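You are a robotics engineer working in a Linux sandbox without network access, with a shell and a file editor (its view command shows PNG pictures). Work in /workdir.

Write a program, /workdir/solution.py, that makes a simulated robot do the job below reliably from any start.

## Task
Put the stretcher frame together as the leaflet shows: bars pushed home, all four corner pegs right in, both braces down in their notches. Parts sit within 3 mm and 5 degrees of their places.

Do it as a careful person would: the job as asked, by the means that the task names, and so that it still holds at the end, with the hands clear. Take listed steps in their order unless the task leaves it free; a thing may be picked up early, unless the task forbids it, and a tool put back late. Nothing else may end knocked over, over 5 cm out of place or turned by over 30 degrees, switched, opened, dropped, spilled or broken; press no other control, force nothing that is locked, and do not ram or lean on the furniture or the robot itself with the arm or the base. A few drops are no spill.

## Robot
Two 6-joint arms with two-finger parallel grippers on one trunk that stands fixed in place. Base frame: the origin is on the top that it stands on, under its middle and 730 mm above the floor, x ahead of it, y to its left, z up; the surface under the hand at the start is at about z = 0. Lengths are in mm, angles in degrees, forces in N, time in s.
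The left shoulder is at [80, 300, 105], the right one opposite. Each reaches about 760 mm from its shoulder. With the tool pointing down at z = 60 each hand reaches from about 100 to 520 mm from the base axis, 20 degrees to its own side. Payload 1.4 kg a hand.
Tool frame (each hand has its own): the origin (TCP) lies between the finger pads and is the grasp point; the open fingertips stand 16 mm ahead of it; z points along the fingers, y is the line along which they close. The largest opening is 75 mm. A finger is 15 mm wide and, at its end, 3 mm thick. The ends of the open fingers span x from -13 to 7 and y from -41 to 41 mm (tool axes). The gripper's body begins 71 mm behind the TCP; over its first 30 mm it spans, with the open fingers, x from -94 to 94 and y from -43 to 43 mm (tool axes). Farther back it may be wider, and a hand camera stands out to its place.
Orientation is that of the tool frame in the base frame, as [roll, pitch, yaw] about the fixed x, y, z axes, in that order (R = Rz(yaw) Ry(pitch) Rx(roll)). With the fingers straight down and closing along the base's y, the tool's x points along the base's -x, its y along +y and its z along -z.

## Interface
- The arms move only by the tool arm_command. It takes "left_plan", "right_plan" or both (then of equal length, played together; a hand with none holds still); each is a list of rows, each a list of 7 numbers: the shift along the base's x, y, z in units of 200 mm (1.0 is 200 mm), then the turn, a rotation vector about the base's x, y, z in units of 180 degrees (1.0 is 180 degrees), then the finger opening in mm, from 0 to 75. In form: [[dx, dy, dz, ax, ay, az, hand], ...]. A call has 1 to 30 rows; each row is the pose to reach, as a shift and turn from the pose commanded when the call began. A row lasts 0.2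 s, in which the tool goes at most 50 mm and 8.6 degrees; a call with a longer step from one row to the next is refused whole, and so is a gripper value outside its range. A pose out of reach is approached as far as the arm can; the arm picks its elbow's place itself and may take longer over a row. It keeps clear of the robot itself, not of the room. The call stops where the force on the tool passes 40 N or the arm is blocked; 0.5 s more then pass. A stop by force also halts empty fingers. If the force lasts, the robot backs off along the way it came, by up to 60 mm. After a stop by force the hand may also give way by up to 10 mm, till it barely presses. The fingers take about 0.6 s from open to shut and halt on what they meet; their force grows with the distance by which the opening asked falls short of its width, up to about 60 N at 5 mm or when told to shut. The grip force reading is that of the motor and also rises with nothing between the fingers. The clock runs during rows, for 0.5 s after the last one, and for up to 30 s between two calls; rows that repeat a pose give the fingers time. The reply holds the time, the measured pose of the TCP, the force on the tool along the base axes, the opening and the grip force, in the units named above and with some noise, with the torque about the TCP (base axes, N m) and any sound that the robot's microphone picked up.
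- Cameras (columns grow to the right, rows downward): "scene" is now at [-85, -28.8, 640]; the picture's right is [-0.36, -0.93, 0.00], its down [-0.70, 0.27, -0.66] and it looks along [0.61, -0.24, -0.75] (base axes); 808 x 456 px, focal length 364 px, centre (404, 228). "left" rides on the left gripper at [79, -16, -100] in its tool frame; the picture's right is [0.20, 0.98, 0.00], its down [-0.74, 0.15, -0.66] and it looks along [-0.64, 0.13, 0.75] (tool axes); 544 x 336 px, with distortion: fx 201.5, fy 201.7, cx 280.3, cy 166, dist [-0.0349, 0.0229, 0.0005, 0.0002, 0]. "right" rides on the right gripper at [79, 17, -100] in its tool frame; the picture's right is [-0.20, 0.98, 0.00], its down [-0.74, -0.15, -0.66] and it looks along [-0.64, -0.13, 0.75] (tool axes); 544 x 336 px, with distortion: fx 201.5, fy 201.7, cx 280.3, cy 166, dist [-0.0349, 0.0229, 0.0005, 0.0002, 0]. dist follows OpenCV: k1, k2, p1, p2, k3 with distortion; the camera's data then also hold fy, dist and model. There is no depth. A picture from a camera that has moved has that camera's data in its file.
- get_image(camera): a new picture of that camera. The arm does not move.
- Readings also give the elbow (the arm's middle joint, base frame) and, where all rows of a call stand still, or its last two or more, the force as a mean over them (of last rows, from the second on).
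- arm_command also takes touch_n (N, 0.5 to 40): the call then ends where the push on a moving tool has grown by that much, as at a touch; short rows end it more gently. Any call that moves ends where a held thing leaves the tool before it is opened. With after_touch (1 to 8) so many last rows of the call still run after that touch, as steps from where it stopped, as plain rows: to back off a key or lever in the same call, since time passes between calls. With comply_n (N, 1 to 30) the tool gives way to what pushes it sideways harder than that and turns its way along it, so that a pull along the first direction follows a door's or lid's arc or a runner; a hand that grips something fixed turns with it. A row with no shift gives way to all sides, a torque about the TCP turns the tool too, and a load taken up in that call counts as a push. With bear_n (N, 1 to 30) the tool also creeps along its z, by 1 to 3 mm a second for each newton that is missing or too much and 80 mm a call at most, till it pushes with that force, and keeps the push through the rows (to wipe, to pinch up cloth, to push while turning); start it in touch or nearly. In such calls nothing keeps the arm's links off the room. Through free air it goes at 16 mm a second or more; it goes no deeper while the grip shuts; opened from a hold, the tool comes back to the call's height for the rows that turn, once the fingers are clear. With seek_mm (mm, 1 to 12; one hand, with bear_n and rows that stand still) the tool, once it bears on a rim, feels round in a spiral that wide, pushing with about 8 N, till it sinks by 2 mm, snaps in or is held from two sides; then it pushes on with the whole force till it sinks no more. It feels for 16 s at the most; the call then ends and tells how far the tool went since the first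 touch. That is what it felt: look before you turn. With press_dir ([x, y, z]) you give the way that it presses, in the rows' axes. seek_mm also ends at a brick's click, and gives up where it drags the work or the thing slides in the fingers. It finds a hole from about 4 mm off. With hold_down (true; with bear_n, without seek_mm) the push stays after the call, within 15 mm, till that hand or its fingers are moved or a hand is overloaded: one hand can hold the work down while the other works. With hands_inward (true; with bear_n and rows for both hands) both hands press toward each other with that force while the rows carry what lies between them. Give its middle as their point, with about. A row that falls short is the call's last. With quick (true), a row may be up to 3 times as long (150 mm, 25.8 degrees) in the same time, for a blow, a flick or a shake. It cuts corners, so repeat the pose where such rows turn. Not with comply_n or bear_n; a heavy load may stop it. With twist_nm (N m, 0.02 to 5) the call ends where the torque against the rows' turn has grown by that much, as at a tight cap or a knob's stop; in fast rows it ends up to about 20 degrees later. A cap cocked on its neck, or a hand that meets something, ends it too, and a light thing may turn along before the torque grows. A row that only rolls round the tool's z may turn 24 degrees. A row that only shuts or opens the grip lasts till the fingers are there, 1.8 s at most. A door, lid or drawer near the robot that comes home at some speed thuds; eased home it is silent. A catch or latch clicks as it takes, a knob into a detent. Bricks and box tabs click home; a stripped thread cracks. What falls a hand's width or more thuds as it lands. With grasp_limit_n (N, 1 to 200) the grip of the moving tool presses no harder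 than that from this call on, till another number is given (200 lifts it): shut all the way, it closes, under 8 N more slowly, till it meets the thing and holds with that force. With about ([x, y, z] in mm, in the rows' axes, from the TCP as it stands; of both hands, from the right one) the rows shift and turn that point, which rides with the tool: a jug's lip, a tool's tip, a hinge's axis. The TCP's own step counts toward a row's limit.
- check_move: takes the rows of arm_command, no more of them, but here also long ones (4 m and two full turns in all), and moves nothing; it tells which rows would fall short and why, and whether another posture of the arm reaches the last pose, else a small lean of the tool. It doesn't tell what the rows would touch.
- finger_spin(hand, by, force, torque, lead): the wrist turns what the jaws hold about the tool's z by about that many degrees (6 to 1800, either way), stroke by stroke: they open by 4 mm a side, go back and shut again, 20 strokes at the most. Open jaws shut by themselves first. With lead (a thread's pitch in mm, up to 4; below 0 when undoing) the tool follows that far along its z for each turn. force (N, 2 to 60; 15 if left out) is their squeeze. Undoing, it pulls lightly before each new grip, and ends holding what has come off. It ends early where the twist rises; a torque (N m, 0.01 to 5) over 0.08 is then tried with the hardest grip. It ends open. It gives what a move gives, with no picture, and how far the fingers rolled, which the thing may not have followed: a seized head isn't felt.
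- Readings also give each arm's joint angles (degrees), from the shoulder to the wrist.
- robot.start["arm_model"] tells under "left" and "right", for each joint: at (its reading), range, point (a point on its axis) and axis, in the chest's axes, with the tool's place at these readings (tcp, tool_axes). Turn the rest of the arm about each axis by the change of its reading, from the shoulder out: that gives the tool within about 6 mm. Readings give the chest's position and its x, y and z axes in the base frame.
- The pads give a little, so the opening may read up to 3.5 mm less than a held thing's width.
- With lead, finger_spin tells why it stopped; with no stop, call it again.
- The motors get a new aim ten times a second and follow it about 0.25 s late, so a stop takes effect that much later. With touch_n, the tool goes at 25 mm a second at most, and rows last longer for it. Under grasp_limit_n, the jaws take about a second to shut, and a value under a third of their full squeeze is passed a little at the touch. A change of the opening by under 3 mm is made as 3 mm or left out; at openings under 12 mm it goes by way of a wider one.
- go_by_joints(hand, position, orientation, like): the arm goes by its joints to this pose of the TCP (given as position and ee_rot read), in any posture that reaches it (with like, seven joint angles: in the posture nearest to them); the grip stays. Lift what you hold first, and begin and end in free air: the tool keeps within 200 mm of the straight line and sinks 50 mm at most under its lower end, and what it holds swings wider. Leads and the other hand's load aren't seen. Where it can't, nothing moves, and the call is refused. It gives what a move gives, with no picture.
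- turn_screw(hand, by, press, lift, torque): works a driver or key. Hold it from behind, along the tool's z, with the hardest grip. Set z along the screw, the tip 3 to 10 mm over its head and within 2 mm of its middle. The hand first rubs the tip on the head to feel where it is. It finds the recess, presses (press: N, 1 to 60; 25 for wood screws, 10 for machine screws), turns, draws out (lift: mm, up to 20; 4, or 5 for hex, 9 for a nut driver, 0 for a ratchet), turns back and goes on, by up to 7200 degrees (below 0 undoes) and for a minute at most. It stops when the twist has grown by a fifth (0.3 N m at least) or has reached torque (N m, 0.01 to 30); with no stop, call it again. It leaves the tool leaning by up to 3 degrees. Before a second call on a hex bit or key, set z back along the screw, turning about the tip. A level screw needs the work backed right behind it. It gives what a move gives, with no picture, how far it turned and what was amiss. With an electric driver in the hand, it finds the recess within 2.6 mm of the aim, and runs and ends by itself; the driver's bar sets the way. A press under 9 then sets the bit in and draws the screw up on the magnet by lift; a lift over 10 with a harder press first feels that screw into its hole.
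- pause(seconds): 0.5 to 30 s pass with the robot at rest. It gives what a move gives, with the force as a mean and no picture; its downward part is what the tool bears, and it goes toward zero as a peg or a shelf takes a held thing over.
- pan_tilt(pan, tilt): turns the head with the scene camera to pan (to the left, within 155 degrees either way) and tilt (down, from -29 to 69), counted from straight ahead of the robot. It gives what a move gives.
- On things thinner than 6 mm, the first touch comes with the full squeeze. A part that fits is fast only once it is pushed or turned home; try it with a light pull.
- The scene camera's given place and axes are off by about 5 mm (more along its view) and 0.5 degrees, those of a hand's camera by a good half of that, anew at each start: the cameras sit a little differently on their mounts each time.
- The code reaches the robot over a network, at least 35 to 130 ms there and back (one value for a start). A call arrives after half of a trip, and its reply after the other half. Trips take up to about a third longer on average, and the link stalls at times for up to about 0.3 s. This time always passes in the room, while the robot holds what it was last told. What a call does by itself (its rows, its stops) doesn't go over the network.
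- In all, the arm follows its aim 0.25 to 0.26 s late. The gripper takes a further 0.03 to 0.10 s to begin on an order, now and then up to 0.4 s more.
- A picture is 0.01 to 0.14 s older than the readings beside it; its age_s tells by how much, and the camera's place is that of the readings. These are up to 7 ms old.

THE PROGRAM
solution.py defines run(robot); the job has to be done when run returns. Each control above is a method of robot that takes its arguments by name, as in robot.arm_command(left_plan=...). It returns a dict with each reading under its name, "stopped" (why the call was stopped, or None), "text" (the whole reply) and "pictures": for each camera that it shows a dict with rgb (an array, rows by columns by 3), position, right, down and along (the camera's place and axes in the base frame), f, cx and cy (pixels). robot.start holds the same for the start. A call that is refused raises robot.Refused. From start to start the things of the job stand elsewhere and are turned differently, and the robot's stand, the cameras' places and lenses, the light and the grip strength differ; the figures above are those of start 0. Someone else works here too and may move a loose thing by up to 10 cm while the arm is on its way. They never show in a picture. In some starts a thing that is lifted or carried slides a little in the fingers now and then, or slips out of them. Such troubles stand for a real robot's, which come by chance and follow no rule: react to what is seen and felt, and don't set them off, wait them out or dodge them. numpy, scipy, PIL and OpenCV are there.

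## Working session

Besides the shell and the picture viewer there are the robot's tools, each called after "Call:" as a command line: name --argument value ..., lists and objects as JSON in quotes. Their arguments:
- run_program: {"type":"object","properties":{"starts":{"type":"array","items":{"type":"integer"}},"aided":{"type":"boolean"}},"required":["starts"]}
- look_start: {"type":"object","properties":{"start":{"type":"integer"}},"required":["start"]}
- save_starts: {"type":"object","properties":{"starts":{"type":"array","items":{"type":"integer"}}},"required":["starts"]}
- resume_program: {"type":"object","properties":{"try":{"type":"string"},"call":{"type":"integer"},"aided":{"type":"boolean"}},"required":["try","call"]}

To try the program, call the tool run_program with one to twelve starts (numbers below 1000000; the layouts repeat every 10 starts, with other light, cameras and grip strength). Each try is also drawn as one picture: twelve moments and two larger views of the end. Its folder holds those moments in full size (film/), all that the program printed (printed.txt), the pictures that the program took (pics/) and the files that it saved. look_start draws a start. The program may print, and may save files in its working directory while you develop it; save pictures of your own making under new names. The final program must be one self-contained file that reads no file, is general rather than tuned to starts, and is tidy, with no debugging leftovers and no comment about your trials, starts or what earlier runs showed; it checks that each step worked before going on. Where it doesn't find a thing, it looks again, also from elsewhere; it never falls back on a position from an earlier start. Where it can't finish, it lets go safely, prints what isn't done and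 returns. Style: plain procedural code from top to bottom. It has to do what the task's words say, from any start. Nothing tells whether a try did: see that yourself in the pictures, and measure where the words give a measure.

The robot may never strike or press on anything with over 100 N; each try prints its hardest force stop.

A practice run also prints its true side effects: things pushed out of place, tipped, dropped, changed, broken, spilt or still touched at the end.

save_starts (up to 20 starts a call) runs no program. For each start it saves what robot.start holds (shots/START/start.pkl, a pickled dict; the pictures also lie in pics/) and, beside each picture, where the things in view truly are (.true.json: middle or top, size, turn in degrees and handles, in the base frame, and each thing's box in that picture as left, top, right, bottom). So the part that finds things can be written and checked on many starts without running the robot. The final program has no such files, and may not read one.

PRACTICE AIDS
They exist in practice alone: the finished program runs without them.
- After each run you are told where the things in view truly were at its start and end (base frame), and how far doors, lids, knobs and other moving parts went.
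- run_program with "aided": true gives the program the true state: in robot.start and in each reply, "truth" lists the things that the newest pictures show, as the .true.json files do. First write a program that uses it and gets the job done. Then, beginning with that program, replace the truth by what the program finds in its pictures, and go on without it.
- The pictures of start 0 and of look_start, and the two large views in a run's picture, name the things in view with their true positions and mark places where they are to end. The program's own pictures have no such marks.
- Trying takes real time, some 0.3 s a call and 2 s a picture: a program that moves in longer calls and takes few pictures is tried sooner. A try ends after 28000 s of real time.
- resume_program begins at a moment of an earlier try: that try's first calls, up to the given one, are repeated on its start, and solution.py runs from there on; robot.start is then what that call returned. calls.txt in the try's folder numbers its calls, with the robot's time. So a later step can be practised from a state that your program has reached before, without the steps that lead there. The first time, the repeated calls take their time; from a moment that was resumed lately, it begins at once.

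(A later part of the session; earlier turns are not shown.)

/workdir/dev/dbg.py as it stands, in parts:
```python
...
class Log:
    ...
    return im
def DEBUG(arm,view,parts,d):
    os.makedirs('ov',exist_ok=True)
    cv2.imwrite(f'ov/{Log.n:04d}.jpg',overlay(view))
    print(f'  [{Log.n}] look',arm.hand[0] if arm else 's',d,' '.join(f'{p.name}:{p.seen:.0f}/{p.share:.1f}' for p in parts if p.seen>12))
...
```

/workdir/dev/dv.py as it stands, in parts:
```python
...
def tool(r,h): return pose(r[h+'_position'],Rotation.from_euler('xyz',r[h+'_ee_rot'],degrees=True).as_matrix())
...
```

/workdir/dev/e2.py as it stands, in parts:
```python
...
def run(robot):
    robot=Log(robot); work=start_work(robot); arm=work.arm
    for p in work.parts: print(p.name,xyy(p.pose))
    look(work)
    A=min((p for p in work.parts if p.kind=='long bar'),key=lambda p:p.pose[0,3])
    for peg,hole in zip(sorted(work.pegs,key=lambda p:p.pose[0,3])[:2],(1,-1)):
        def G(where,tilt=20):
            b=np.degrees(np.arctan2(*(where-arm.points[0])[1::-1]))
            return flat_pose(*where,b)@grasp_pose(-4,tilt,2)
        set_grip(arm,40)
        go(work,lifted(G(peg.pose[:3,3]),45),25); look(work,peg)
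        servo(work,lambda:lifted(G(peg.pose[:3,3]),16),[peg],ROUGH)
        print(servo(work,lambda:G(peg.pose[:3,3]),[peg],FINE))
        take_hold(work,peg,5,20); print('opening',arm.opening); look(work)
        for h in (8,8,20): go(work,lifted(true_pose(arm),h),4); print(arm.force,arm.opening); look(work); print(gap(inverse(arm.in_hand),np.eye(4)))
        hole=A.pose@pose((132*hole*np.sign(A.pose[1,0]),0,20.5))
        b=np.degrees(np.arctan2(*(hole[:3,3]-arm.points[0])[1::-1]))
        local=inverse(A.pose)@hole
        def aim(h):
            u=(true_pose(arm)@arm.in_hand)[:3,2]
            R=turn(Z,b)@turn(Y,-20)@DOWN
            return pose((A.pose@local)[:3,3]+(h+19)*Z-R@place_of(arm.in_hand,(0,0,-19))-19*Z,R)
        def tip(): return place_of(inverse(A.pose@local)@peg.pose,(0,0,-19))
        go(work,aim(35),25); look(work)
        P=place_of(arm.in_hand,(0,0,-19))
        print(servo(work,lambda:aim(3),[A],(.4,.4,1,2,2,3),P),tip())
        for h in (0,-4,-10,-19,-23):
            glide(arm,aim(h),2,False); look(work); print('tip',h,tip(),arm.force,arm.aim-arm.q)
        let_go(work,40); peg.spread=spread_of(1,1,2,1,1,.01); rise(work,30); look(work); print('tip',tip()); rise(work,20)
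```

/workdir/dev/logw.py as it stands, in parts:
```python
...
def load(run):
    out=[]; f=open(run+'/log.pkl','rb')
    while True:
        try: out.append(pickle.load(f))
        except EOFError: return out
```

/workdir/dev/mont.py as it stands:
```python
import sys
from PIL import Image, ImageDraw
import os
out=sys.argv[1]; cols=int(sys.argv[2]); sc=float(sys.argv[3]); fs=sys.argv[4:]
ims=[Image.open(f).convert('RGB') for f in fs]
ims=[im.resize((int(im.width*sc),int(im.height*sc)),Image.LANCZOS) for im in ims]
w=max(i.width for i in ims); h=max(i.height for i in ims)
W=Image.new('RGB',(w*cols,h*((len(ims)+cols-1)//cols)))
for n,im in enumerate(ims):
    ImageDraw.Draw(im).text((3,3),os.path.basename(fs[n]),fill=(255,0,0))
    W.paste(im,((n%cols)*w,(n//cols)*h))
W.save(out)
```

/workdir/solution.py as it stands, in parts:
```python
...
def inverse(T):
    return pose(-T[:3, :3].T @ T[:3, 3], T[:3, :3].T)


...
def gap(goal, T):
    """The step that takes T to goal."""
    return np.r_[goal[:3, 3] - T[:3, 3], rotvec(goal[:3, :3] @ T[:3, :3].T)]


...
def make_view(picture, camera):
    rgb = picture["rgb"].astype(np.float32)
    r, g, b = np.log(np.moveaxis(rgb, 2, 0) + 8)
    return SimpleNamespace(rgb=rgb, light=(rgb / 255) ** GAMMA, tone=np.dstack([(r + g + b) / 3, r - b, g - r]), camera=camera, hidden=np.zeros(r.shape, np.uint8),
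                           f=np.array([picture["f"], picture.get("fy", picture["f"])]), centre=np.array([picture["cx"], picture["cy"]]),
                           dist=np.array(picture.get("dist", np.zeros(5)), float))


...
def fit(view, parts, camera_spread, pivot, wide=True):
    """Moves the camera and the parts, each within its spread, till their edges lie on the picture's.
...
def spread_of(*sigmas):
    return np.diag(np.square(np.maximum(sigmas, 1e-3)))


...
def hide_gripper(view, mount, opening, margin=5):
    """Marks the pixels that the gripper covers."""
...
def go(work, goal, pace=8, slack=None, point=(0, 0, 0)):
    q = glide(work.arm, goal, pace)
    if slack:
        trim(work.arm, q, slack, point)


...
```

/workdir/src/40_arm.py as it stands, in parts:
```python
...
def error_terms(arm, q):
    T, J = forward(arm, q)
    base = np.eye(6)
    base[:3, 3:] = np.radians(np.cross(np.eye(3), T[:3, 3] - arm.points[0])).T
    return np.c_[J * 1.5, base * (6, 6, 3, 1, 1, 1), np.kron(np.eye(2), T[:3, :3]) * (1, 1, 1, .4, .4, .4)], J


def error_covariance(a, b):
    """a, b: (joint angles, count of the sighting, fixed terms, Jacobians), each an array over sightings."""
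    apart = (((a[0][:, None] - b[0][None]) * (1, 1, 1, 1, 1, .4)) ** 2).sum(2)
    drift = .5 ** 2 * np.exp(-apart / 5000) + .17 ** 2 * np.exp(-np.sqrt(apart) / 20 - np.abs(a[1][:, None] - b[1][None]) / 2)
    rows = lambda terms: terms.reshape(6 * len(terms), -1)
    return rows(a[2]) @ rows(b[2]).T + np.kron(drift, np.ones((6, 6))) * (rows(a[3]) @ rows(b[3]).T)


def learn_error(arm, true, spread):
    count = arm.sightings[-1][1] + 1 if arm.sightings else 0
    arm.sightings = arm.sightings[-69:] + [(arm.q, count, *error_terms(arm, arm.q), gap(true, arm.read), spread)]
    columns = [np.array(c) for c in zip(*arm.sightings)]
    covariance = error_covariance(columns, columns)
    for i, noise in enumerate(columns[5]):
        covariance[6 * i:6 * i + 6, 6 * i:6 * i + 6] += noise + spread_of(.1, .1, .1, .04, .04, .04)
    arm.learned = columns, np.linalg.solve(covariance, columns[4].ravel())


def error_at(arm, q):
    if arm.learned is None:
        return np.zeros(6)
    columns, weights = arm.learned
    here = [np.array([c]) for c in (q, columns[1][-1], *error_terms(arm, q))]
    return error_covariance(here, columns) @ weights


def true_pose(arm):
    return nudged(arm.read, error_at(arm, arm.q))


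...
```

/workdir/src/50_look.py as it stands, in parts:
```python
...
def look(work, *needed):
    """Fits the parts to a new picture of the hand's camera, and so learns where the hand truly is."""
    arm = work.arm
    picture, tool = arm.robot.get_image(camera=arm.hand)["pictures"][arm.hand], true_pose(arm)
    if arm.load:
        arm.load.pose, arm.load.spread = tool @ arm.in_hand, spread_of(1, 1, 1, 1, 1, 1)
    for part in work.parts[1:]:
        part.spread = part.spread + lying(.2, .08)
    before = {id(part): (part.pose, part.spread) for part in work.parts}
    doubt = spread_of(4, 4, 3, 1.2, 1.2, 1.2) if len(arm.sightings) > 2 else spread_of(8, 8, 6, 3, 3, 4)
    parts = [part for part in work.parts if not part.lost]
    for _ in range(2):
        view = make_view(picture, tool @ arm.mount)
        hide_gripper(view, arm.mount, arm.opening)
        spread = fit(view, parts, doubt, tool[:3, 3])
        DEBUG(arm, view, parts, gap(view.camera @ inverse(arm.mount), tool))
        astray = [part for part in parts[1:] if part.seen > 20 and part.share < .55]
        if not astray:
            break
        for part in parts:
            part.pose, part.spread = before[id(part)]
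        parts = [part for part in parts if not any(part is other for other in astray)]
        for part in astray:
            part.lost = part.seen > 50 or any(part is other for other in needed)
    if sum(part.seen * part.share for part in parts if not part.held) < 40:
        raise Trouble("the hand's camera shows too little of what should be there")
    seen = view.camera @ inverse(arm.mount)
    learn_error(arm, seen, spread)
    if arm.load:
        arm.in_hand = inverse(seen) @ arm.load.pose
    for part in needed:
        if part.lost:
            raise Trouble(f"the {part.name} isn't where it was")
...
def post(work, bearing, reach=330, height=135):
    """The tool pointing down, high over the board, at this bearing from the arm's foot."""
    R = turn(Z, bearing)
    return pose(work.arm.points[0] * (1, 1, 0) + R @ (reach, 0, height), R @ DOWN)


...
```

```bash
cd /workdir && ls runs/012_start1/ov runs/012_start1/pics | head -30; python3 dev/mont.py tmp/m.png 2 0.8 runs/012_start1/ov/00{07,10}.jpg
```

```text
runs/012_start1/ov:
0006.jpg
0007.jpg
0010.jpg

runs/012_start1/pics:
000_left.json
000_left.png
000_right.json
000_right.png
000_scene.json
000_scene.png
001_scene.json
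001_scene.png
004_scene.json
004_scene.png
006_scene.json
006_scene.png
007_right.json
007_right.png
011_right.json
011_right.png
```

View /workdir/tmp/m.png

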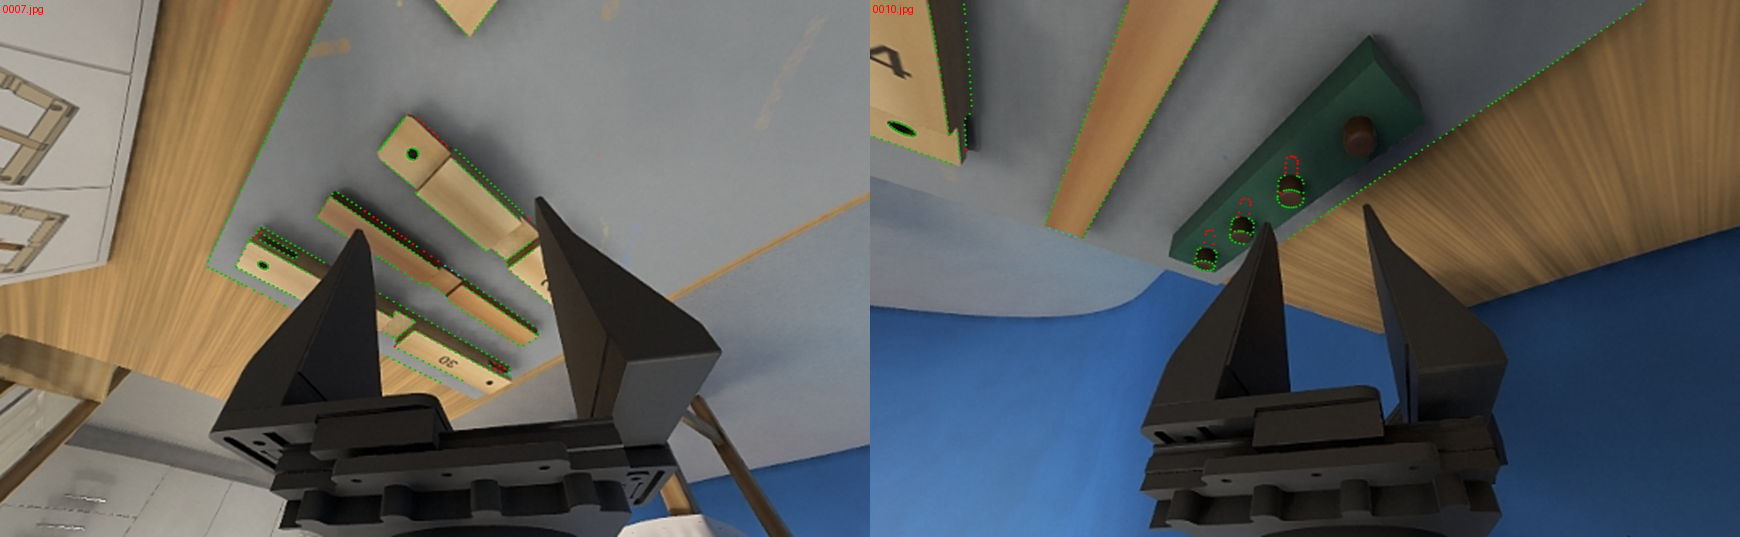

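```bash
cd /workdir && python3 - <<'E'
s=open('src/40_arm.py').read()
s=s.replace("arm.learned = columns, np.linalg.solve(covariance, columns[4].ravel())","arm.learned = columns, np.linalg.solve(covariance, columns[4].ravel()), covariance")
s=s.replace("columns, weights = arm.learned","columns, weights, _ = arm.learned")
s=s.replace('''def true_pose(arm):''','''def error_spread(arm):
    """How unsure the tool's true pose is before the next sighting."""
    here = [np.array([c]) for c in (arm.q, arm.sightings[-1][1] + 1 if arm.sightings else 0, *error_terms(arm, arm.q))]
    spread = error_covariance(here, here)
    if arm.learned is not None:
        link = error_covariance(here, arm.learned[0])
        spread = spread - link @ np.linalg.solve(arm.learned[2], link.T)
    return spread


def true_pose(arm):''')
open('src/40_arm.py','w').write(s)
s=open('src/50_look.py').read()
old=s[s.index("    doubt = spread_of(4, 4, 3"):s.index("    if sum(part.seen * part.share for part")]
new='''    doubt = 2 * error_spread(arm) + spread_of(2, 2, 1.5, .6, .6, .6)
    parts, camera = [part for part in work.parts if not part.lost], tool @ arm.mount
    for attempt in range(4):
        view = make_view(picture, camera)
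        hide_gripper(view, arm.mount, arm.opening)
        spread = fit(view, parts, doubt, tool[:3, 3])
        DEBUG(arm, view, parts, gap(view.camera @ inverse(arm.mount), tool), picture)
        astray = [part for part in parts[1:] if part.seen > 20 and part.share < .6]
        if not astray or attempt == 3:
            break
        camera = view.camera
        for part in parts:
            part.pose, part.spread = before[id(part)]
        if arm.load:
            arm.load.pose = camera @ inverse(arm.mount) @ arm.in_hand
        if attempt:
            parts = [part for part in parts if not any(part is other for other in astray)]
            for part in astray:
                part.lost = part.seen > 50 or any(part is other for other in needed)
'''
s=s.replace(old,new)
open('src/50_look.py','w').write(s)
s=open('dev/dbg.py').read()
s=s.replace("def DEBUG(arm,view,parts,d):","def DEBUG(arm,view,parts,d,picture=None):\n    if picture is not None:\n        with open('looks.pkl','ab') as f: pickle.dump((Log.n,picture,view.camera,[dict(vars(p)) for p in parts],arm.mount,arm.opening,d,error_spread(arm)),f)")
open('dev/dbg.py','w').write(s)
s=open('dev/e2.py').read()
s=s.replace("    look(work)\n    A=","    b=np.sign(arm.q[0])\n    for k in (42,15,-15,-42): go(work,post(work,b*k,330 if abs(k)>20 else 270),30); look(work)\n    A=")
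open('dev/e2.py','w').write(s)
E
cat src/[0-9]*.py dev/dbg.py dev/e2.py > solution.py
```

```text
(no output)
```

Call:
run_program --starts '[1]'

```text
start 1: the program ran to its end; ended at 193 s after 131 calls; force stops 0; side effects: none; picture: runs/013_start1/film.png
truly, at the start (base frame, mm): long stretcher bar middle [251.0, -314.0, 23.0], turned 89.0 degrees; long stretcher bar middle [369.0, -691.0, 23.0], turned 180.0 degrees; short stretcher bar middle [382.0, -542.0, 23.0], turned 87.0 degrees; short stretcher bar middle [371.0, -91.0, 23.0], turned 91.0 degrees; short cross brace middle [371.0, -616.0, 18.0], turned 179.0 degrees; long cross brace middle [382.0, -16.0, 18.0], turned 179.0 degrees; corner peg middle [469.0, 67.0, 32.0], turned 89.0 degrees; corner peg middle [419.0, 68.0, 32.0], turned 89.0 degrees; corner peg middle [369.0, 69.0, 32.0], turned 89.0 degrees; corner peg middle [319.0, 70.0, 32.0], turned 89.0 degrees; work board middle [376.0, -316.0, 6.0], turned 89.0 degrees; peg holder middle [394.0, 68.0, 24.0], turned 89.0 degrees
truly, at the end (base frame, mm): long stretcher bar middle [252.0, -319.0, 23.0], turned 88.0 degrees; long stretcher bar middle [369.0, -691.0, 23.0], turned 180.0 degrees; short stretcher bar middle [382.0, -542.0, 23.0], turned 87.0 degrees; short stretcher bar middle [371.0, -91.0, 23.0], turned 91.0 degrees; short cross brace middle [371.0, -616.0, 18.0], turned 179.0 degrees; long cross brace middle [382.0, -16.0, 18.0], turned 179.0 degrees; corner peg middle [469.0, 67.0, 32.0], turned 88.0 degrees; corner peg middle [419.0, 69.0, 32.0], turned 88.0 degrees; corner peg middle [247.0, -451.0, 30.0], turned 4.0 degrees; corner peg middle [256.0, -187.0, 30.0], turned 63.0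 degrees; work board middle [376.0, -316.0, 6.0], turned 89.0 degrees; peg holder middle [394.0, 70.0, 24.0], turned 88.0 degrees; leaflet middle [24.0, -613.0, 133.0], turned 89.0 degrees
0.9 long brace:94/1.0 holder:179/0.6 peg0:27/1.0 peg1:29/1.0 peg2:15/1.0
[  3.    3.8  18.1 153.6  72.6 -25.6]
[-3.1 -2.6 -3.7] 13.0
  [91] look r [-0.5  0.1 -0.2 -0.2  0.1  0. ] board:54/1.0 short bar:44/1.0 long brace:87/1.0 holder:181/0.7 peg0:27/1.0 peg1:38/1.0 peg2:28/1.0
[  3.5   4.   18.7 154.6  73.  -23.4]
[-7.7 -8.1 -3.6] 13.0
  [93] look r [-0.5  0.5  1.  -0.1  0.1 -0. ] board:58/1.0 short bar:70/1.0 long brace:78/1.0 holder:156/1.0 peg0:25/1.0 peg1:36/1.0 peg2:27/1.0
[  3.7   4.1  19.1 155.   73.3 -22.5]
  [95] look r [ 0.2  3.5 -0.1 -0.2  0.   0.1] board:97/0.5 long bar:82/0.8 long bar:154/1.0 short bar:37/0.8 short brace:53/1.0 peg2:26/0.8
  [99] look r [ 0.5 -0.3 -0.7  0.  -0.1  0.1] board:127/0.5 long bar:92/0.7 long bar:171/1.0 short bar:33/0.9 short brace:52/1.0 peg2:30/0.7
  [105] look r [ 0.4 -0.1 -0.2  0.  -0.1  0. ] board:127/0.6 long bar:91/0.6 long bar:163/1.0 short bar:31/1.0 short brace:51/1.0 peg2:23/0.9
  [111] look r [-0.  -0.2 -0.3 -0.1 -0.1  0. ] board:125/0.6 long bar:99/0.8 long bar:176/1.0 short bar:37/0.9 short brace:52/1.0 peg2:28/0.8
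  [117] look r [-0.3 -0.1 -0.1  0.  -0.1  0.1] board:126/0.6 long bar:97/0.7 long bar:175/1.0 short bar:34/0.9 short brace:51/1.0 peg2:29/0.8
False [-0.5 -0.5  2.7]
  [119] look r [-0.5 -0.8  0.1  0.1 -0.1 -0.1] board:128/0.5 long bar:86/0.8 long bar:162/1.0 short bar:26/1.0 short brace:47/1.0 peg2:27/0.9
tip 0 [-0.3  0.7  0.1] [-3.4  1.6 -2.6] [ 0.2  0.8 -1.3  0.7  0.6  1. ]
  [121] look r [-0.2 -1.   0.3 -0.2 -0.  -0.1] board:128/0.5 long bar:84/0.8 long bar:162/1.0 short bar:25/0.9 short brace:46/1.0 peg2:23/0.8
tip -4 [-0.1  0.7 -1.3] [ 0.7 -2.7  8.4] [ 0.3  1.1  1.4 -1.8 -0.6  0.8]
  [123] look r [ 0.2 -0.1  0.2  0.  -0.1 -0.1] board:128/0.5 long bar:85/0.8 long bar:156/1.0 short bar:25/1.0 short brace:47/1.0 peg2:23/0.8
tip -10 [-0.2  0.3 -1.2] [-0.6 -0.4 14.5] [ 0.3  1.4  2.5 -3.1 -0.7 -0.8]
  [125] look r [ 0.3 -1.8 -1.   0.1  0.   0.1] board:138/0.6 long bar:85/0.7 long bar:149/1.0 short bar:16/0.9 short brace:44/1.0 peg2:16/0.8
tip -19 [ -1.2  -1.5 -19.9] [-0.9 -1.7  4.7] [ 0.2  0.8  1.  -1.2 -0.5 -0.7]
  [127] look r [ 1.2  0.8 -0.8  0.2 -0.1  0.4] board:136/0.6 long bar:84/0.7 long bar:146/1.0 short bar:18/0.9 short brace:46/1.0 peg2:15/0.9
tip -23 [ -1.4  -2.1 -19.7] [ 3.2 -2.4  4.3] [-0.2 -0.1  1.  -1.   0.7 -0.7]
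  [130] look r [-1.3 -0.3 -0.  -0.1  0.1 -0.4] board:114/0.5 long bar:90/0.7 long bar:118/0.9 short bar:62/1.0 short brace:72/1.0 peg2:20/0.9
tip [ -0.9  -3.2 -21. ]
```

```bash
cd /workdir && cut -c1-210 runs/013_start1/printed.txt | sed -n 15,80p; ls runs/013_start1/ov
```

```text
  [8] look r [ 4.6  4.9 -2.1  0.9  1.8  2.9] board:71/1.0 long bar:158/0.9 long bar:15/1.0 short bar:118/1.0 short brace:113/0.9
  [10] look r [ 3.7 -1.5  1.7 -0.5  0.3 -0. ] board:85/1.0 long bar:167/1.0 long bar:85/1.0 short bar:99/0.9 short brace:103/0.9
  [12] look r [ 3.1 -3.9  1.4 -0.5 -0.4 -0. ] long bar:133/1.0 short bar:147/1.0 short bar:119/1.0 long brace:160/1.0 short brace:36/0.9 holder:88/1.0 peg0:21/0.9 peg1:25/1.0 peg2:37/1.0
  [14] look r [ 1.6 -0.2 -0.2 -0.5 -0.3  0. ] board:80/1.0 short bar:108/1.0 long brace:157/1.0 holder:66/1.0 peg0:16/1.0 peg1:18/0.9
  [17] look r [-0.  -2.2 -1.4 -1.   0.4  0.1] board:61/1.0 short bar:98/1.0 long brace:90/1.0 holder:136/1.0 peg0:26/1.0 peg1:27/1.0 peg2:30/1.0 peg3:40/0.9
  [23] look r [-0.2  0.9 -0.2 -0.1  0.2  0.2] board:65/1.0 short bar:27/1.0 long brace:105/1.0 holder:130/0.9 peg0:24/0.7 peg1:28/1.0 peg2:14/1.0 peg3:37/0.9
  [30] look r [-1.3  1.  -0.1 -0.2 -0.1  0.2] board:69/1.0 long brace:108/1.0 holder:127/0.8 peg0:25/0.5 peg1:19/1.0 peg3:38/0.9
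  [30] look r [-1.4  1.  -0.1 -0.2 -0.1  0.2] board:69/1.0 long brace:108/1.0 holder:127/0.8 peg0:25/0.5 peg1:19/1.0 peg3:38/0.9
  [30] look r [-1.4  1.  -0.1 -0.2 -0.1  0.1] board:69/1.0 long brace:108/1.0 holder:131/0.8 peg1:19/1.0 peg3:38/0.9
  [33] look r [-0.3  0.7  0.3  0.1  0.2  0.1] board:70/1.0 long brace:108/1.0 holder:123/0.8 peg0:25/0.6 peg1:16/1.0 peg3:38/0.9
  [33] look r [-0.3  0.7  0.3  0.1  0.2  0.1] board:70/1.0 long brace:108/1.0 holder:123/0.8 peg0:25/0.6 peg1:16/1.0 peg3:38/0.9
  [33] look r [-0.3  0.6  0.3  0.1  0.1  0.1] board:70/1.0 long brace:108/1.0 holder:127/0.8 peg1:16/1.0 peg3:38/0.9
True
opening 13.0
  [35] look r [ 0.1  0.1 -0.1 -0.1  0.1  0. ] board:70/1.0 long brace:109/1.0 holder:128/0.8 peg0:25/0.6 peg1:29/1.0 peg2:28/1.0 peg3:19/1.0
  [35] look r [ 0.1  0.1 -0.1 -0.1  0.1  0. ] board:70/1.0 long brace:109/1.0 holder:128/0.8 peg0:25/0.6 peg1:29/1.0 peg2:28/1.0 peg3:19/1.0
  [35] look r [ 0.   0.1 -0.  -0.1  0.   0. ] board:70/1.0 long brace:109/1.0 holder:132/0.7 peg1:29/1.0 peg2:28/1.0 peg3:19/1.0
[-1.7 -1.2 -3.5] 13.0
  [37] look r [-0.7  0.3 -1.5 -0.1  0.1  0.1] board:68/1.0 long brace:105/1.0 holder:124/0.9 peg0:24/0.6 peg1:30/1.0 peg2:32/1.0 peg3:15/1.0
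[  2.3   3.4  19.7 149.7  79.1 -25.2]
[-1.  -0.4 -5.4] 13.0
  [39] look r [-0.4  0.2 -0.3 -0.1 -0.   0. ] board:65/1.0 short bar:18/0.9 long brace:105/1.0 holder:124/0.9 peg0:24/0.7 peg1:29/1.0 peg2:34/1.0 peg3:18/1.0
[  2.2   3.5  19.7 149.7  79.  -24.8]
[-0.6  0.4 -4.7] 13.0
  [41] look r [-0.6  0.5 -0.7 -0.2  0.1  0.1] board:66/1.0 short bar:48/1.0 long brace:100/1.0 holder:132/1.0 peg0:23/0.9 peg1:28/1.0 peg2:37/1.0 peg3:29/0.9
[  2.9   3.7  20.  150.4  79.4 -23.6]
  [43] look r [ 0.1 -0.9 -1.4 -0.1 -0.3  0.2] board:151/0.7 long bar:252/1.0 short bar:101/1.0 long brace:103/0.9 holder:67/0.9 peg1:12/0.8 peg2:15/0.9 peg3:29/0.8
  [50] look r [ 0.4 -0.3 -0.2  0.2  0.1  0.2] board:200/0.7 long bar:308/1.0 short bar:95/1.0 long brace:108/0.8 holder:81/0.8 peg3:22/0.7
  [56] look r [ 0.  -0.8 -0.4 -0.   0.  -0.2] board:186/0.7 long bar:294/1.0 short bar:99/1.0 long brace:97/0.9 holder:72/0.9 peg3:28/0.6
  [59] look r [-0.  -0.1 -0.1  0.1 -0.  -0. ] board:191/0.7 long bar:299/1.0 short bar:99/1.0 long brace:97/0.9 holder:74/0.9 peg3:27/0.7
True [ 0.1 -0.4  2.7]
  [61] look r [ 0.8 -0.7  0.5  0.  -0.2 -0. ] board:197/0.7 long bar:310/1.0 short bar:97/1.0 long brace:103/0.9 holder:81/0.8 peg3:25/0.8
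tip 0 [-1.2 -0.5  0.3] [-1.7 -2.9  2.9] [ 0.4  1.   0.8 -1.   0.7  0.7]
  [63] look r [ 0.7 -0.3 -2.8 -0.2  0.3 -0.1] board:200/0.8 long bar:300/1.0 short bar:94/1.0 long brace:102/0.9 holder:79/0.9 peg3:19/0.7
tip -4 [ 0.5 -0.9 -3.9] [ 0.2 -1.3  5.4] [ 0.3  1.1  1.4 -1.5 -0.7  0.5]
  [65] look r [-0.1 -0.3  2.2  0.2 -0.2 -0.1] board:209/0.7 long bar:297/1.0 short bar:93/1.0 long brace:98/0.8 holder:78/0.9 peg3:16/0.6
tip -10 [  0.8  -0.2 -10.2] [0.4 0.3 2.8] [ 0.2  0.5  0.8 -0.7 -0.6 -0.8]
  [67] look r [-0.2  0.6  0.4  0.2  0.1  0. ] board:217/0.8 long bar:206/0.9 short bar:91/1.0 long brace:97/0.9 holder:79/0.9 peg3:20/0.7
tip -19 [  0.6  -0.2 -18.7] [-1.  -1.4  7. ] [ 0.2  0.7  1.  -1.1  0.8 -0.8]
  [69] look r [ 0.2 -0.1  0.   0.1  0.  -0. ] board:216/0.8 long bar:204/1.0 short bar:90/1.0 long brace:97/0.8 holder:79/0.9 peg3:21/0.7
tip -23 [  0.6  -0.4 -18.7] [-0.1 -1.  10.3] [ 0.4  0.7  1.9 -2.2  0.9 -0.8]
  [72] look r [-1.   2.6 -2.1 -0.1 -0.5 -0.2] board:180/0.6 long bar:202/0.7 short bar:119/1.0 long brace:99/0.9 holder:58/0.8 peg3:39/0.9
tip [ -0.2  -0.8 -19.3]
  [75] look r [ 1.8 -0.6 -0.5 -0.2 -0.1 -0.2] board:57/1.0 short bar:75/1.0 long brace:77/1.0 holder:151/0.9 peg0:25/1.0 peg1:36/1.0 peg2:44/1.0
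  [82] look r [-1.   1.3  0.4 -0.2 -0.   0.3] board:65/1.0 short bar:40/1.0 long brace:89/1.0 holder:188/0.7 peg0:16/1.0 peg2:40/1.0
  [85] look r [ 0.3  0.2 -0.7 -0.2  0.1  0.1] board:68/1.0 short bar:24/1.0 long brace:98/1.0 holder:195/0.6 peg2:36/1.0
True
opening 13.0
  [87] look r [ 0.1 -0.3 -0.2 -0.1  0.1 -0. ] board:63/1.0 short bar:29/0.9 long brace:99/1.0 holder:185/0.6 peg0:27/0.7 peg1:17/1.0 peg2:17/0.9
[-2.5 -2.4 -3.8] 13.0
  [89] look r [-0.4  0.5 -0.2 -0.2  0.1  0.1] board:57/1.0 short bar:36/0.9 long brace:94/1.0 holder:179/0.6 peg0:27/1.0 peg1:29/1.0 peg2:15/1.0
[  3.    3.8  18.1 153.6  72.6 -25.6]
[-3.1 -2.6 -3.7] 13.0
  [91] look r [-0.5  0.1 -0.2 -0.2  0.1  0. ] board:54/1.0 short bar:44/1.0 long brace:87/1.0 holder:181/0.7 peg0:27/1.0 peg1:38/1.0 peg2:28/1.0
[  3.5   4.   18.7 154.6  73.  -23.4]
[-7.7 -8.1 -3.6] 13.0
  [93] look r [-0.5  0.5  1.  -0.1  0.1 -0. ] board:58/1.0 short bar:70/1.0 long brace:78/1.0 holder:156/1.0 peg0:25/1.0 peg1:36/1.0 peg2:27/1.0
[  3.7   4.1  19.1 155.   73.3 -22.5]
  [95] look r [ 0.2  3.5 -0.1 -0.2  0.   0.1] board:97/0.5 long bar:82/0.8 long bar:154/1.0 short bar:37/0.8 short brace:53/1.0 peg2:26/0.8
  [99] look r [ 0.5 -0.3 -0.7  0.  -0.1  0.1] board:127/0.5 long bar:92/0.7 long bar:171/1.0 short bar:33/0.9 short brace:52/1.0 peg2:30/0.7
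  [105] look r [ 0.4 -0.1 -0.2  0.  -0.1  0. ] board:127/0.6 long bar:91/0.6 long bar:163/1.0 short bar:31/1.0 short brace:51/1.0 peg2:23/0.9
  [111] look r [-0.  -0.2 -0.3 -0.1 -0.1  0. ] board:125/0.6 long bar:99/0.8 long bar:176/1.0 short bar:37/0.9 short brace:52/1.0 peg2:28/0.8
  [117] look r [-0.3 -0.1 -0.1  0.  -0.1  0.1] board:126/0.6 long bar:97/0.7 long bar:175/1.0 short bar:34/0.9 short brace:51/1.0 peg2:29/0.8
False [-0.5 -0.5  2.7]
  [119] look r [-0.5 -0.8  0.1  0.1 -0.1 -0.1] board:128/0.5 long bar:86/0.8 long bar:162/1.0 short bar:26/1.0 short brace:47/1.0 peg2:27/0.9
tip 0 [-0.3  0.7  0.1] [-3.4  1.6 -2.6] [ 0.2  0.8 -1.3  0.7  0.6  1. ]
0006.jpg
0008.jpg
0010.jpg
0012.jpg
0014.jpg
0017.jpg
0023.jpg
0030.jpg
0033.jpg
0035.jpg
0037.jpg
0039.jpg
0041.jpg
0043.jpg
0050.jpg
0056.jpg
0059.jpg
0061.jpg
0063.jpg
0065.jpg
0067.jpg
0069.jpg
0072.jpg
0075.jpg
0082.jpg
0085.jpg
0087.jpg
0089.jpg
0091.jpg
0093.jpg
0095.jpg
0099.jpg
0105.jpg
0111.jpg
0117.jpg
0119.jpg
0121.jpg
0123.jpg
0125.jpg
0127.jpg
0130.jpg
```

```bash
cd /workdir && cat > dev/zoom.py <<'E'
import sys,pickle,cv2,numpy as np
run=sys.argv[1]; x0,y0,x1,y1,s,cols=map(int,sys.argv[2].split(',')); want=list(map(int,sys.argv[3:]))
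f=open(run+'/looks.pkl','rb'); D={}
while True:
    try: r=pickle.load(f); D[r[0]]=r
    except EOFError: break
ims=[]
for n in want:
    im=D[n][1]['rgb'][y0:y1,x0:x1,::-1]; im=(255*(im/255)**.65).astype(np.uint8)
    im=cv2.resize(im,None,fx=s,fy=s,interpolation=cv2.INTER_CUBIC); cv2.putText(im,str(n),(4,18),0,.6,(0,0,255),2); ims.append(im)
while len(ims)%cols: ims.append(ims[0]*0)
cv2.imwrite('/workdir/tmp/m.png',np.vstack([np.hstack(ims[i:i+cols]) for i in range(0,len(ims),cols)]))
E
python3 dev/zoom.py runs/013_start1 220,80,320,180,4,4 33 35 39 41 43 59 63 72 117 121 125 130; python3 dev/mont.py tmp/m2.png 2 0.8 runs/013_start1/ov/0{033,059,085,117}.jpg
```

```text
(no output)
```

View /workdir/tmp/m.png

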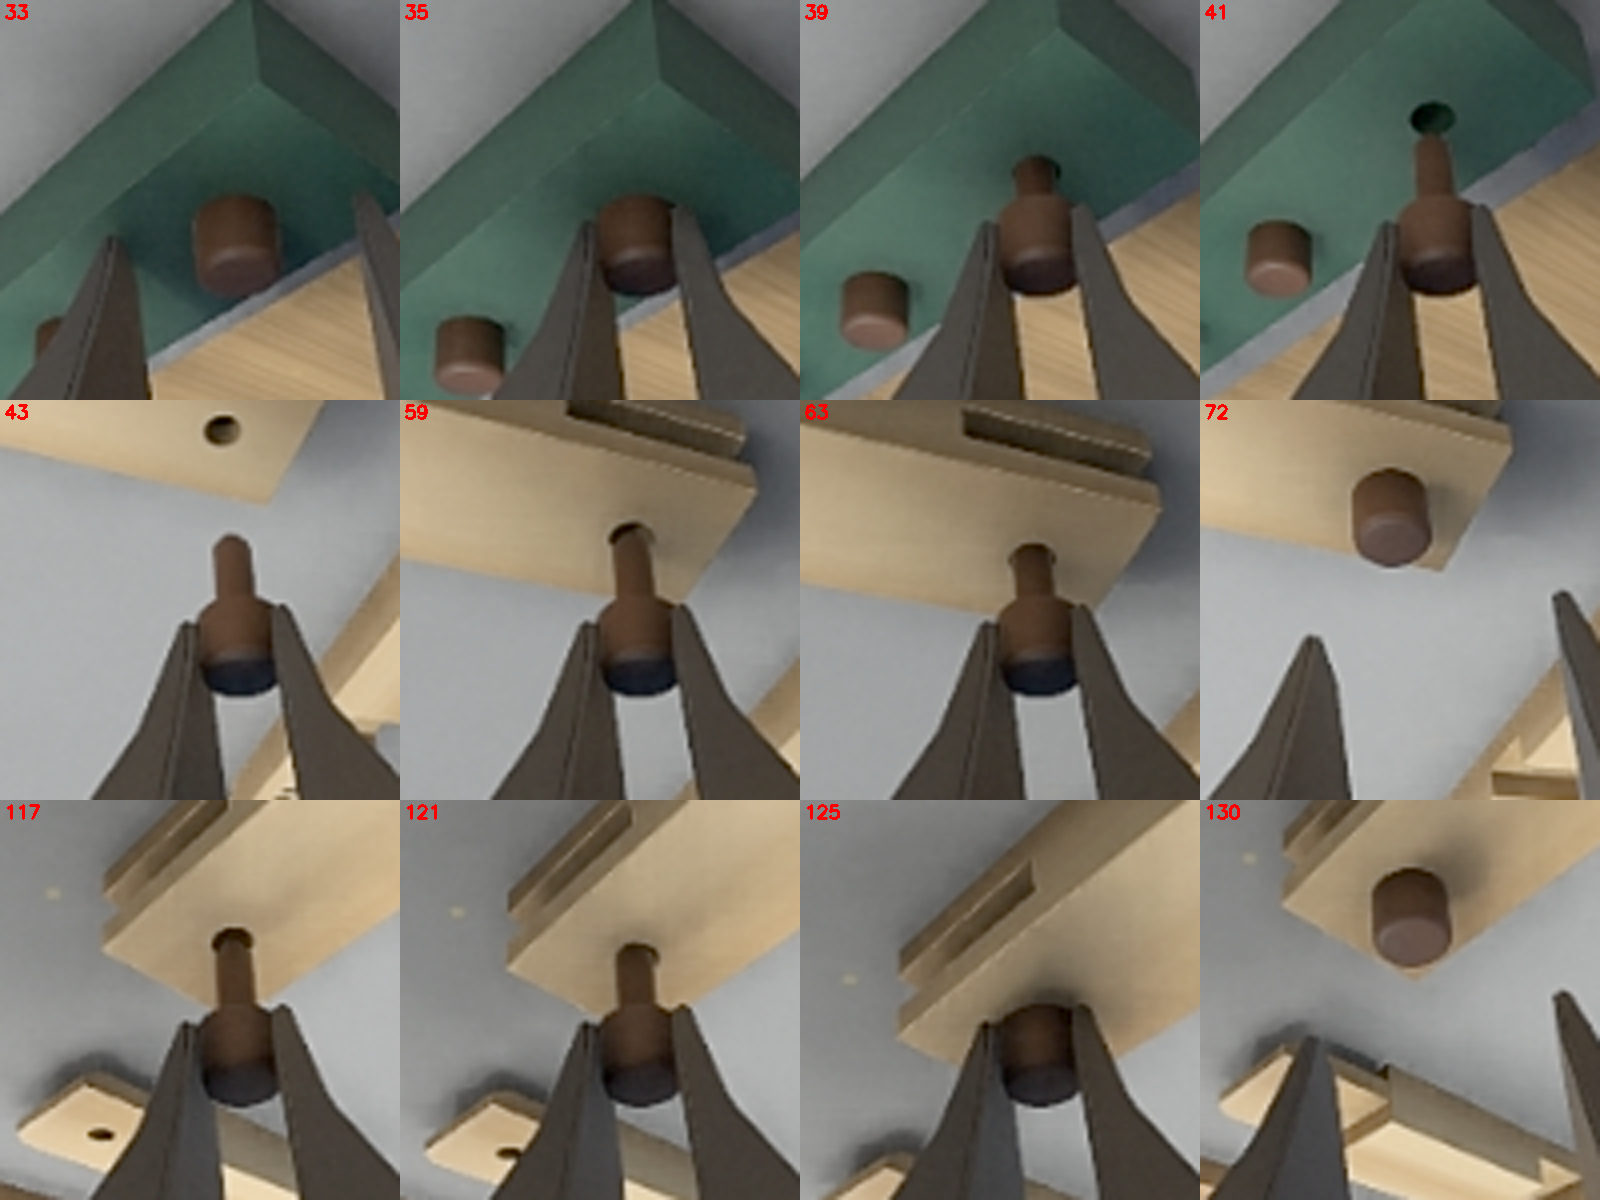

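View /workdir/tmp/m2.png

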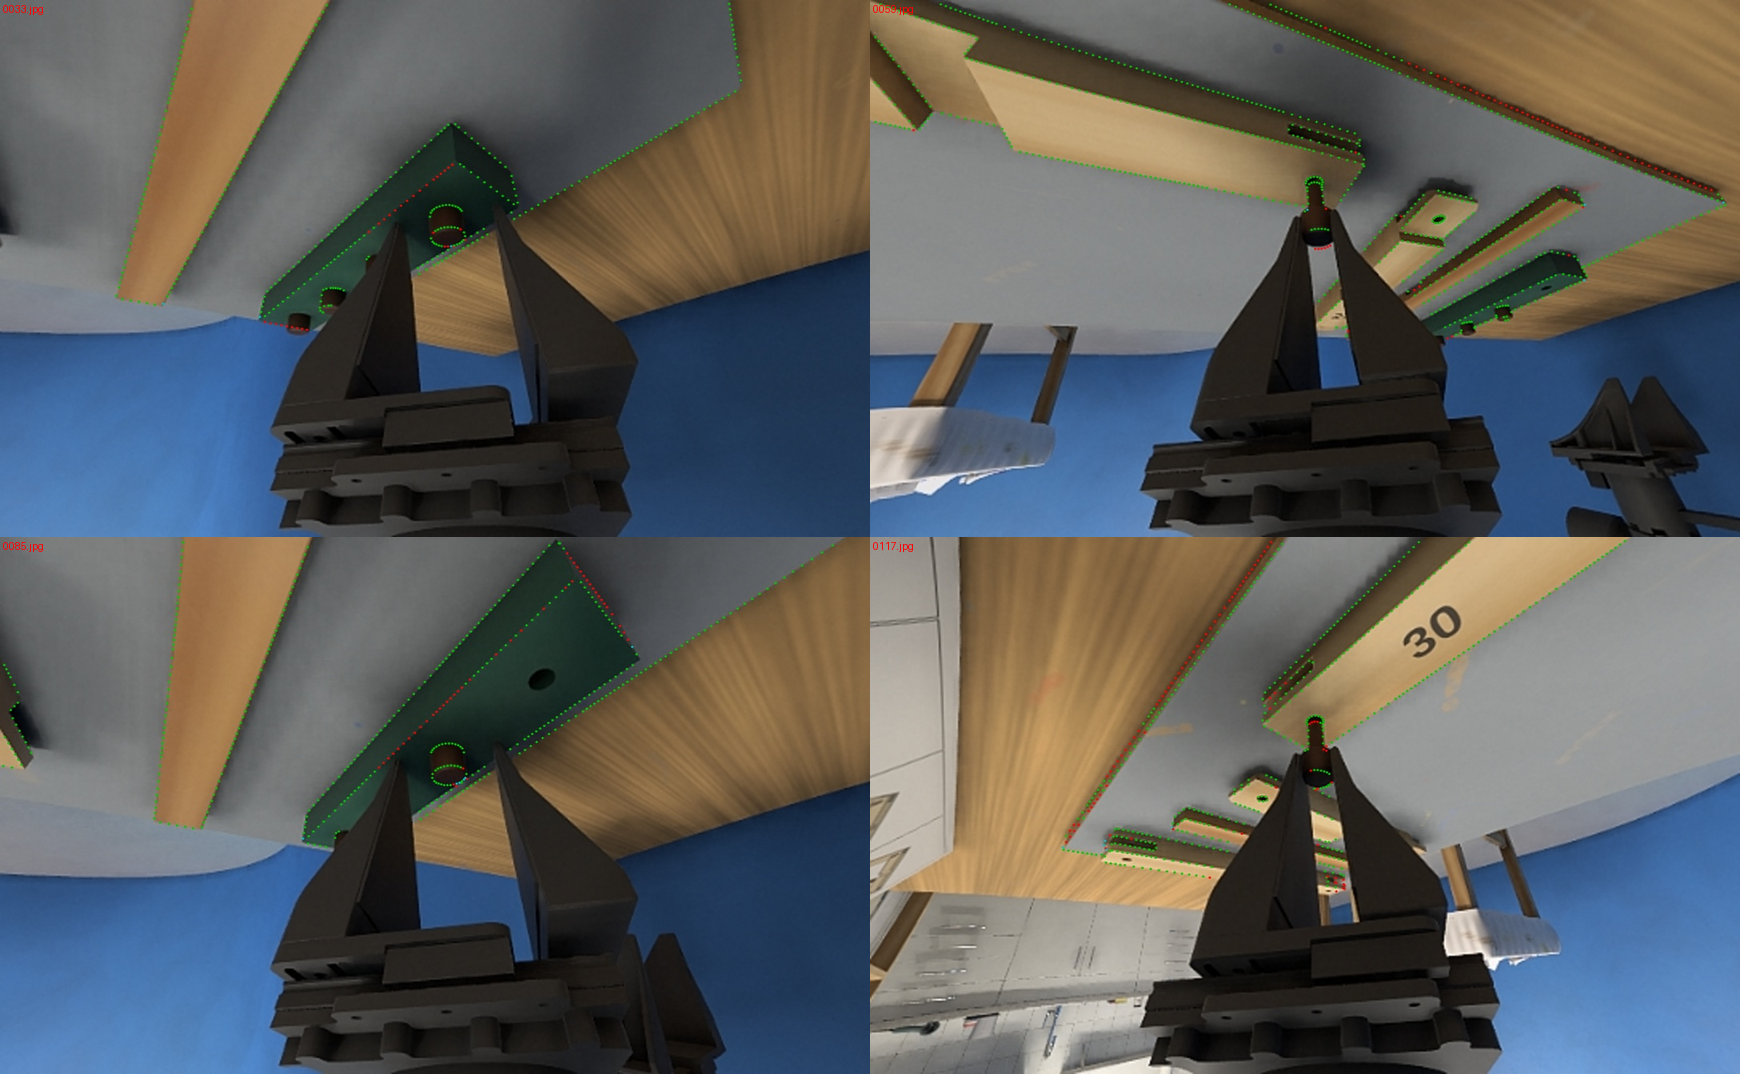

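```bash
cd /workdir && python3 - <<'E'
import json,glob
t=json.load(open(glob.glob('shots/0/pics/*scene.true.json')[0])); t=t['things'] if isinstance(t,dict) else t
for x in t: print({k:v for k,v in x.items() if k!='box'})
E
cat dev/t7.py; python3 dev/zoom.py runs/013_start1 250,100,305,160,9,4 33 41 43 95
```

```text
{'name': 'long stretcher bar', 'centre': [250.0, -305.0, 23.0], 'size': [300.0, 36.0, 21.0], 'yaw': 90.0, 'tilt': 0, 'foot_top_z': [12.0, 33.0]}
{'name': 'long stretcher bar', 'centre': [375.0, -680.0, 23.0], 'size': [300.0, 36.0, 21.0], 'yaw': -179.0, 'tilt': 0, 'foot_top_z': [12.0, 33.0]}
{'name': 'short stretcher bar', 'centre': [385.0, -530.0, 23.0], 'size': [36.0, 239.0, 21.0], 'yaw': 88.0, 'tilt': 0, 'foot_top_z': [12.0, 33.0]}
{'name': 'short stretcher bar', 'centre': [365.0, -80.0, 23.0], 'size': [36.0, 239.0, 21.0], 'yaw': 92.0, 'tilt': 0, 'foot_top_z': [12.0, 33.0]}
{'name': 'short cross brace', 'centre': [375.0, -605.0, 18.0], 'size': [238.0, 24.0, 11.0], 'yaw': 180.0, 'tilt': 0, 'foot_top_z': [12.0, 23.0]}
{'name': 'long cross brace', 'centre': [375.0, -5.0, 18.0], 'size': [298.0, 24.0, 11.0], 'yaw': 180.0, 'tilt': 0, 'foot_top_z': [12.0, 23.0]}
{'name': 'corner peg', 'centre': [460.0, 80.0, 32.0], 'size': [15.0, 15.0, 31.0], 'yaw': 90.0, 'tilt': 0, 'foot_top_z': [16.0, 47.0]}
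{'name': 'corner peg', 'centre': [410.0, 80.0, 32.0], 'size': [15.0, 15.0, 31.0], 'yaw': 90.0, 'tilt': 0, 'foot_top_z': [16.0, 47.0]}
{'name': 'corner peg', 'centre': [360.0, 80.0, 32.0], 'size': [15.0, 15.0, 31.0], 'yaw': 90.0, 'tilt': 0, 'foot_top_z': [16.0, 47.0]}
{'name': 'corner peg', 'centre': [310.0, 80.0, 32.0], 'size': [15.0, 15.0, 31.0], 'yaw': 90.0, 'tilt': 0, 'foot_top_z': [16.0, 47.0]}
{'name': 'leaflet', 'centre': [17.0, -629.0, 133.0], 'size': [420.0, 193.0, 265.0], 'yaw': 89.0, 'tilt': 0, 'foot_top_z': [0.0, 265.0]}
{'name': 'peg holder', 'centre': [385.0, 80.0, 24.0], 'size': [40.0, 200.0, 23.0], 'yaw': 90.0, 'tilt': 0, 'foot_top_z': [12.0, 35.0]}
{'name': 'work board', 'centre': [375.0, -305.0, 6.0], 'size': [880.0, 350.0, 12.0], 'yaw': 90.0, 'tilt': 0, 'foot_top_z': [0.0, 12.0]}
exec(open('/workdir/dev/dv.py').read())
import copy
GAMMA=float(sys.argv[1])
views=[]; errs=[]
for st in (4,18):
    L=load(f'runs/007_start{st}'); parts=truth_parts(json.load(open(f'shots/{st}/pics/000_scene.true.json'))['things'])
    S=L[0][2]; M={h:fit_mount(S['pictures'][h],inverse(tool(S,h))@camera_pose(S['pictures'][h]),75)[0] for h in ('left','right')}
    for i,(n,kw,r) in enumerate(L):
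        if n!='get_image': last=r; continue
        h=kw['camera']; pic=r['pictures'][h]; T=tool(last,h); v=make_view(pic,T@M[h])
        if last[h+'_opening']<70 or (h=='left' and i<30): continue
        if i==63:
            parts[3].pose=flat_pose(*({4:(373,-560,12,175),18:(421,-551,12,190)}[st])); parts[3].spread=lying(1,1)
            if st==18: parts[5].pose=flat_pose(423,-601,12,-176); parts[5].spread=lying(1,1)
        hide_gripper(v,M[h],75)
        for p in parts[1:]: p.spread=p.spread+lying(.3,.15)
        fit(v,parts,spread_of(6,6,5,3,3,3),T[:3,3])
        views.append((v,copy.deepcopy(parts),T[:3,3])); errs.append((st,h,np.array(last[h+'_joint angles']),T,v.camera@inverse(M[h]),last))
pickle.dump(errs,open('tmp/errs.pkl','wb'))
keys=[k for k in DIM if k not in('L','taper','chamfer','shank','BH')]
keys+=['f'];DIM['f']=0
for it in range(6):
    H=np.eye(len(keys))*2;g=np.zeros(len(keys)); allr=[]
    base=make_shapes(DIM); alt=[make_shapes({**DIM,k:DIM[k]+1e-4}) for k in keys]
    SHAPES.update(base)
    for v,parts,tcp in views:
        for p in parts[1:]: p.spread=lying(.5,.3)
        fit(v,parts,spread_of(2,2,2,1,1,1),tcp,False)
        S,off,match,motion,step,good=v.debug
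        r=off-(motion@step)[:,None]; b=np.argmin(np.abs(r)+100*(match<.2),1); r=r[np.arange(len(b)),b]; m=match[np.arange(len(b)),b]
        w=S.weight*m/(1+(r/.7)**2)*(np.abs(r)<2.5); allr+=list(r[w>.1])
        J=np.zeros((len(r),len(keys))); W=place_of(v.camera,S.points); pull=pixel_motion(v,S,tcp)[:,:3]
        for i,p in enumerate(parts):
            idx=np.flatnonzero(S.owner==i)
            if not len(idx): continue
            loc=place_of(inverse(p.pose),W[idx]); E=base[p.kind].edges[:,:3]
            dd=((loc[:,None]-E[None])**2).sum(2); nn=dd.argmin(1); ok=dd.min(1)<.5
            for k,a in enumerate(alt):
                E2=a[p.kind].edges[:,:3]
                if len(E2)!=len(E): continue
                J[idx,k]=(((E2-E)[nn]/1e-4)@p.pose[:3,:3].T*pull[idx]).sum(1)*ok
                if p.kind=='peg' and keys[k]=='head': J[idx[~ok],k]=((loc[~ok]*(1,1,0)/DIM['head'])@p.pose[:3,:3].T*pull[idx[~ok]]).sum(1)
        J[:,-1]=((S.pixels-v.centre)*S.normals).sum(1)/100
        A=np.c_[J,motion]; N=A.T@(A*w[:,None]); bb=A.T@(w*r); n=len(keys)
        N[n:,n:]+=np.diag(np.concatenate([1/np.diag(lying(.001,.001))]+[1/np.diag(lying(1,.5))]*(len(parts)-1)+[np.full(6,.01)]))*.5
        K=N[:n,n:]@np.linalg.inv(N[n:,n:]); H+=N[:n,:n]-K@N[n:,:n]; g+=bb[:n]-K@bb[n:]
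    d=np.linalg.solve(H,g); sd=np.sqrt(np.diag(np.linalg.inv(H)))
    for k,e in zip(keys,d): DIM[k]+=e
    for v,_,_ in views: v.f=v.f*(1+d[-1]/100)
    if it==5: print(np.median(np.abs(allr)),np.abs(d).max())
print(', '.join(f'{k}={DIM[k]:.2f}' for k,s in zip(keys,sd)))
```

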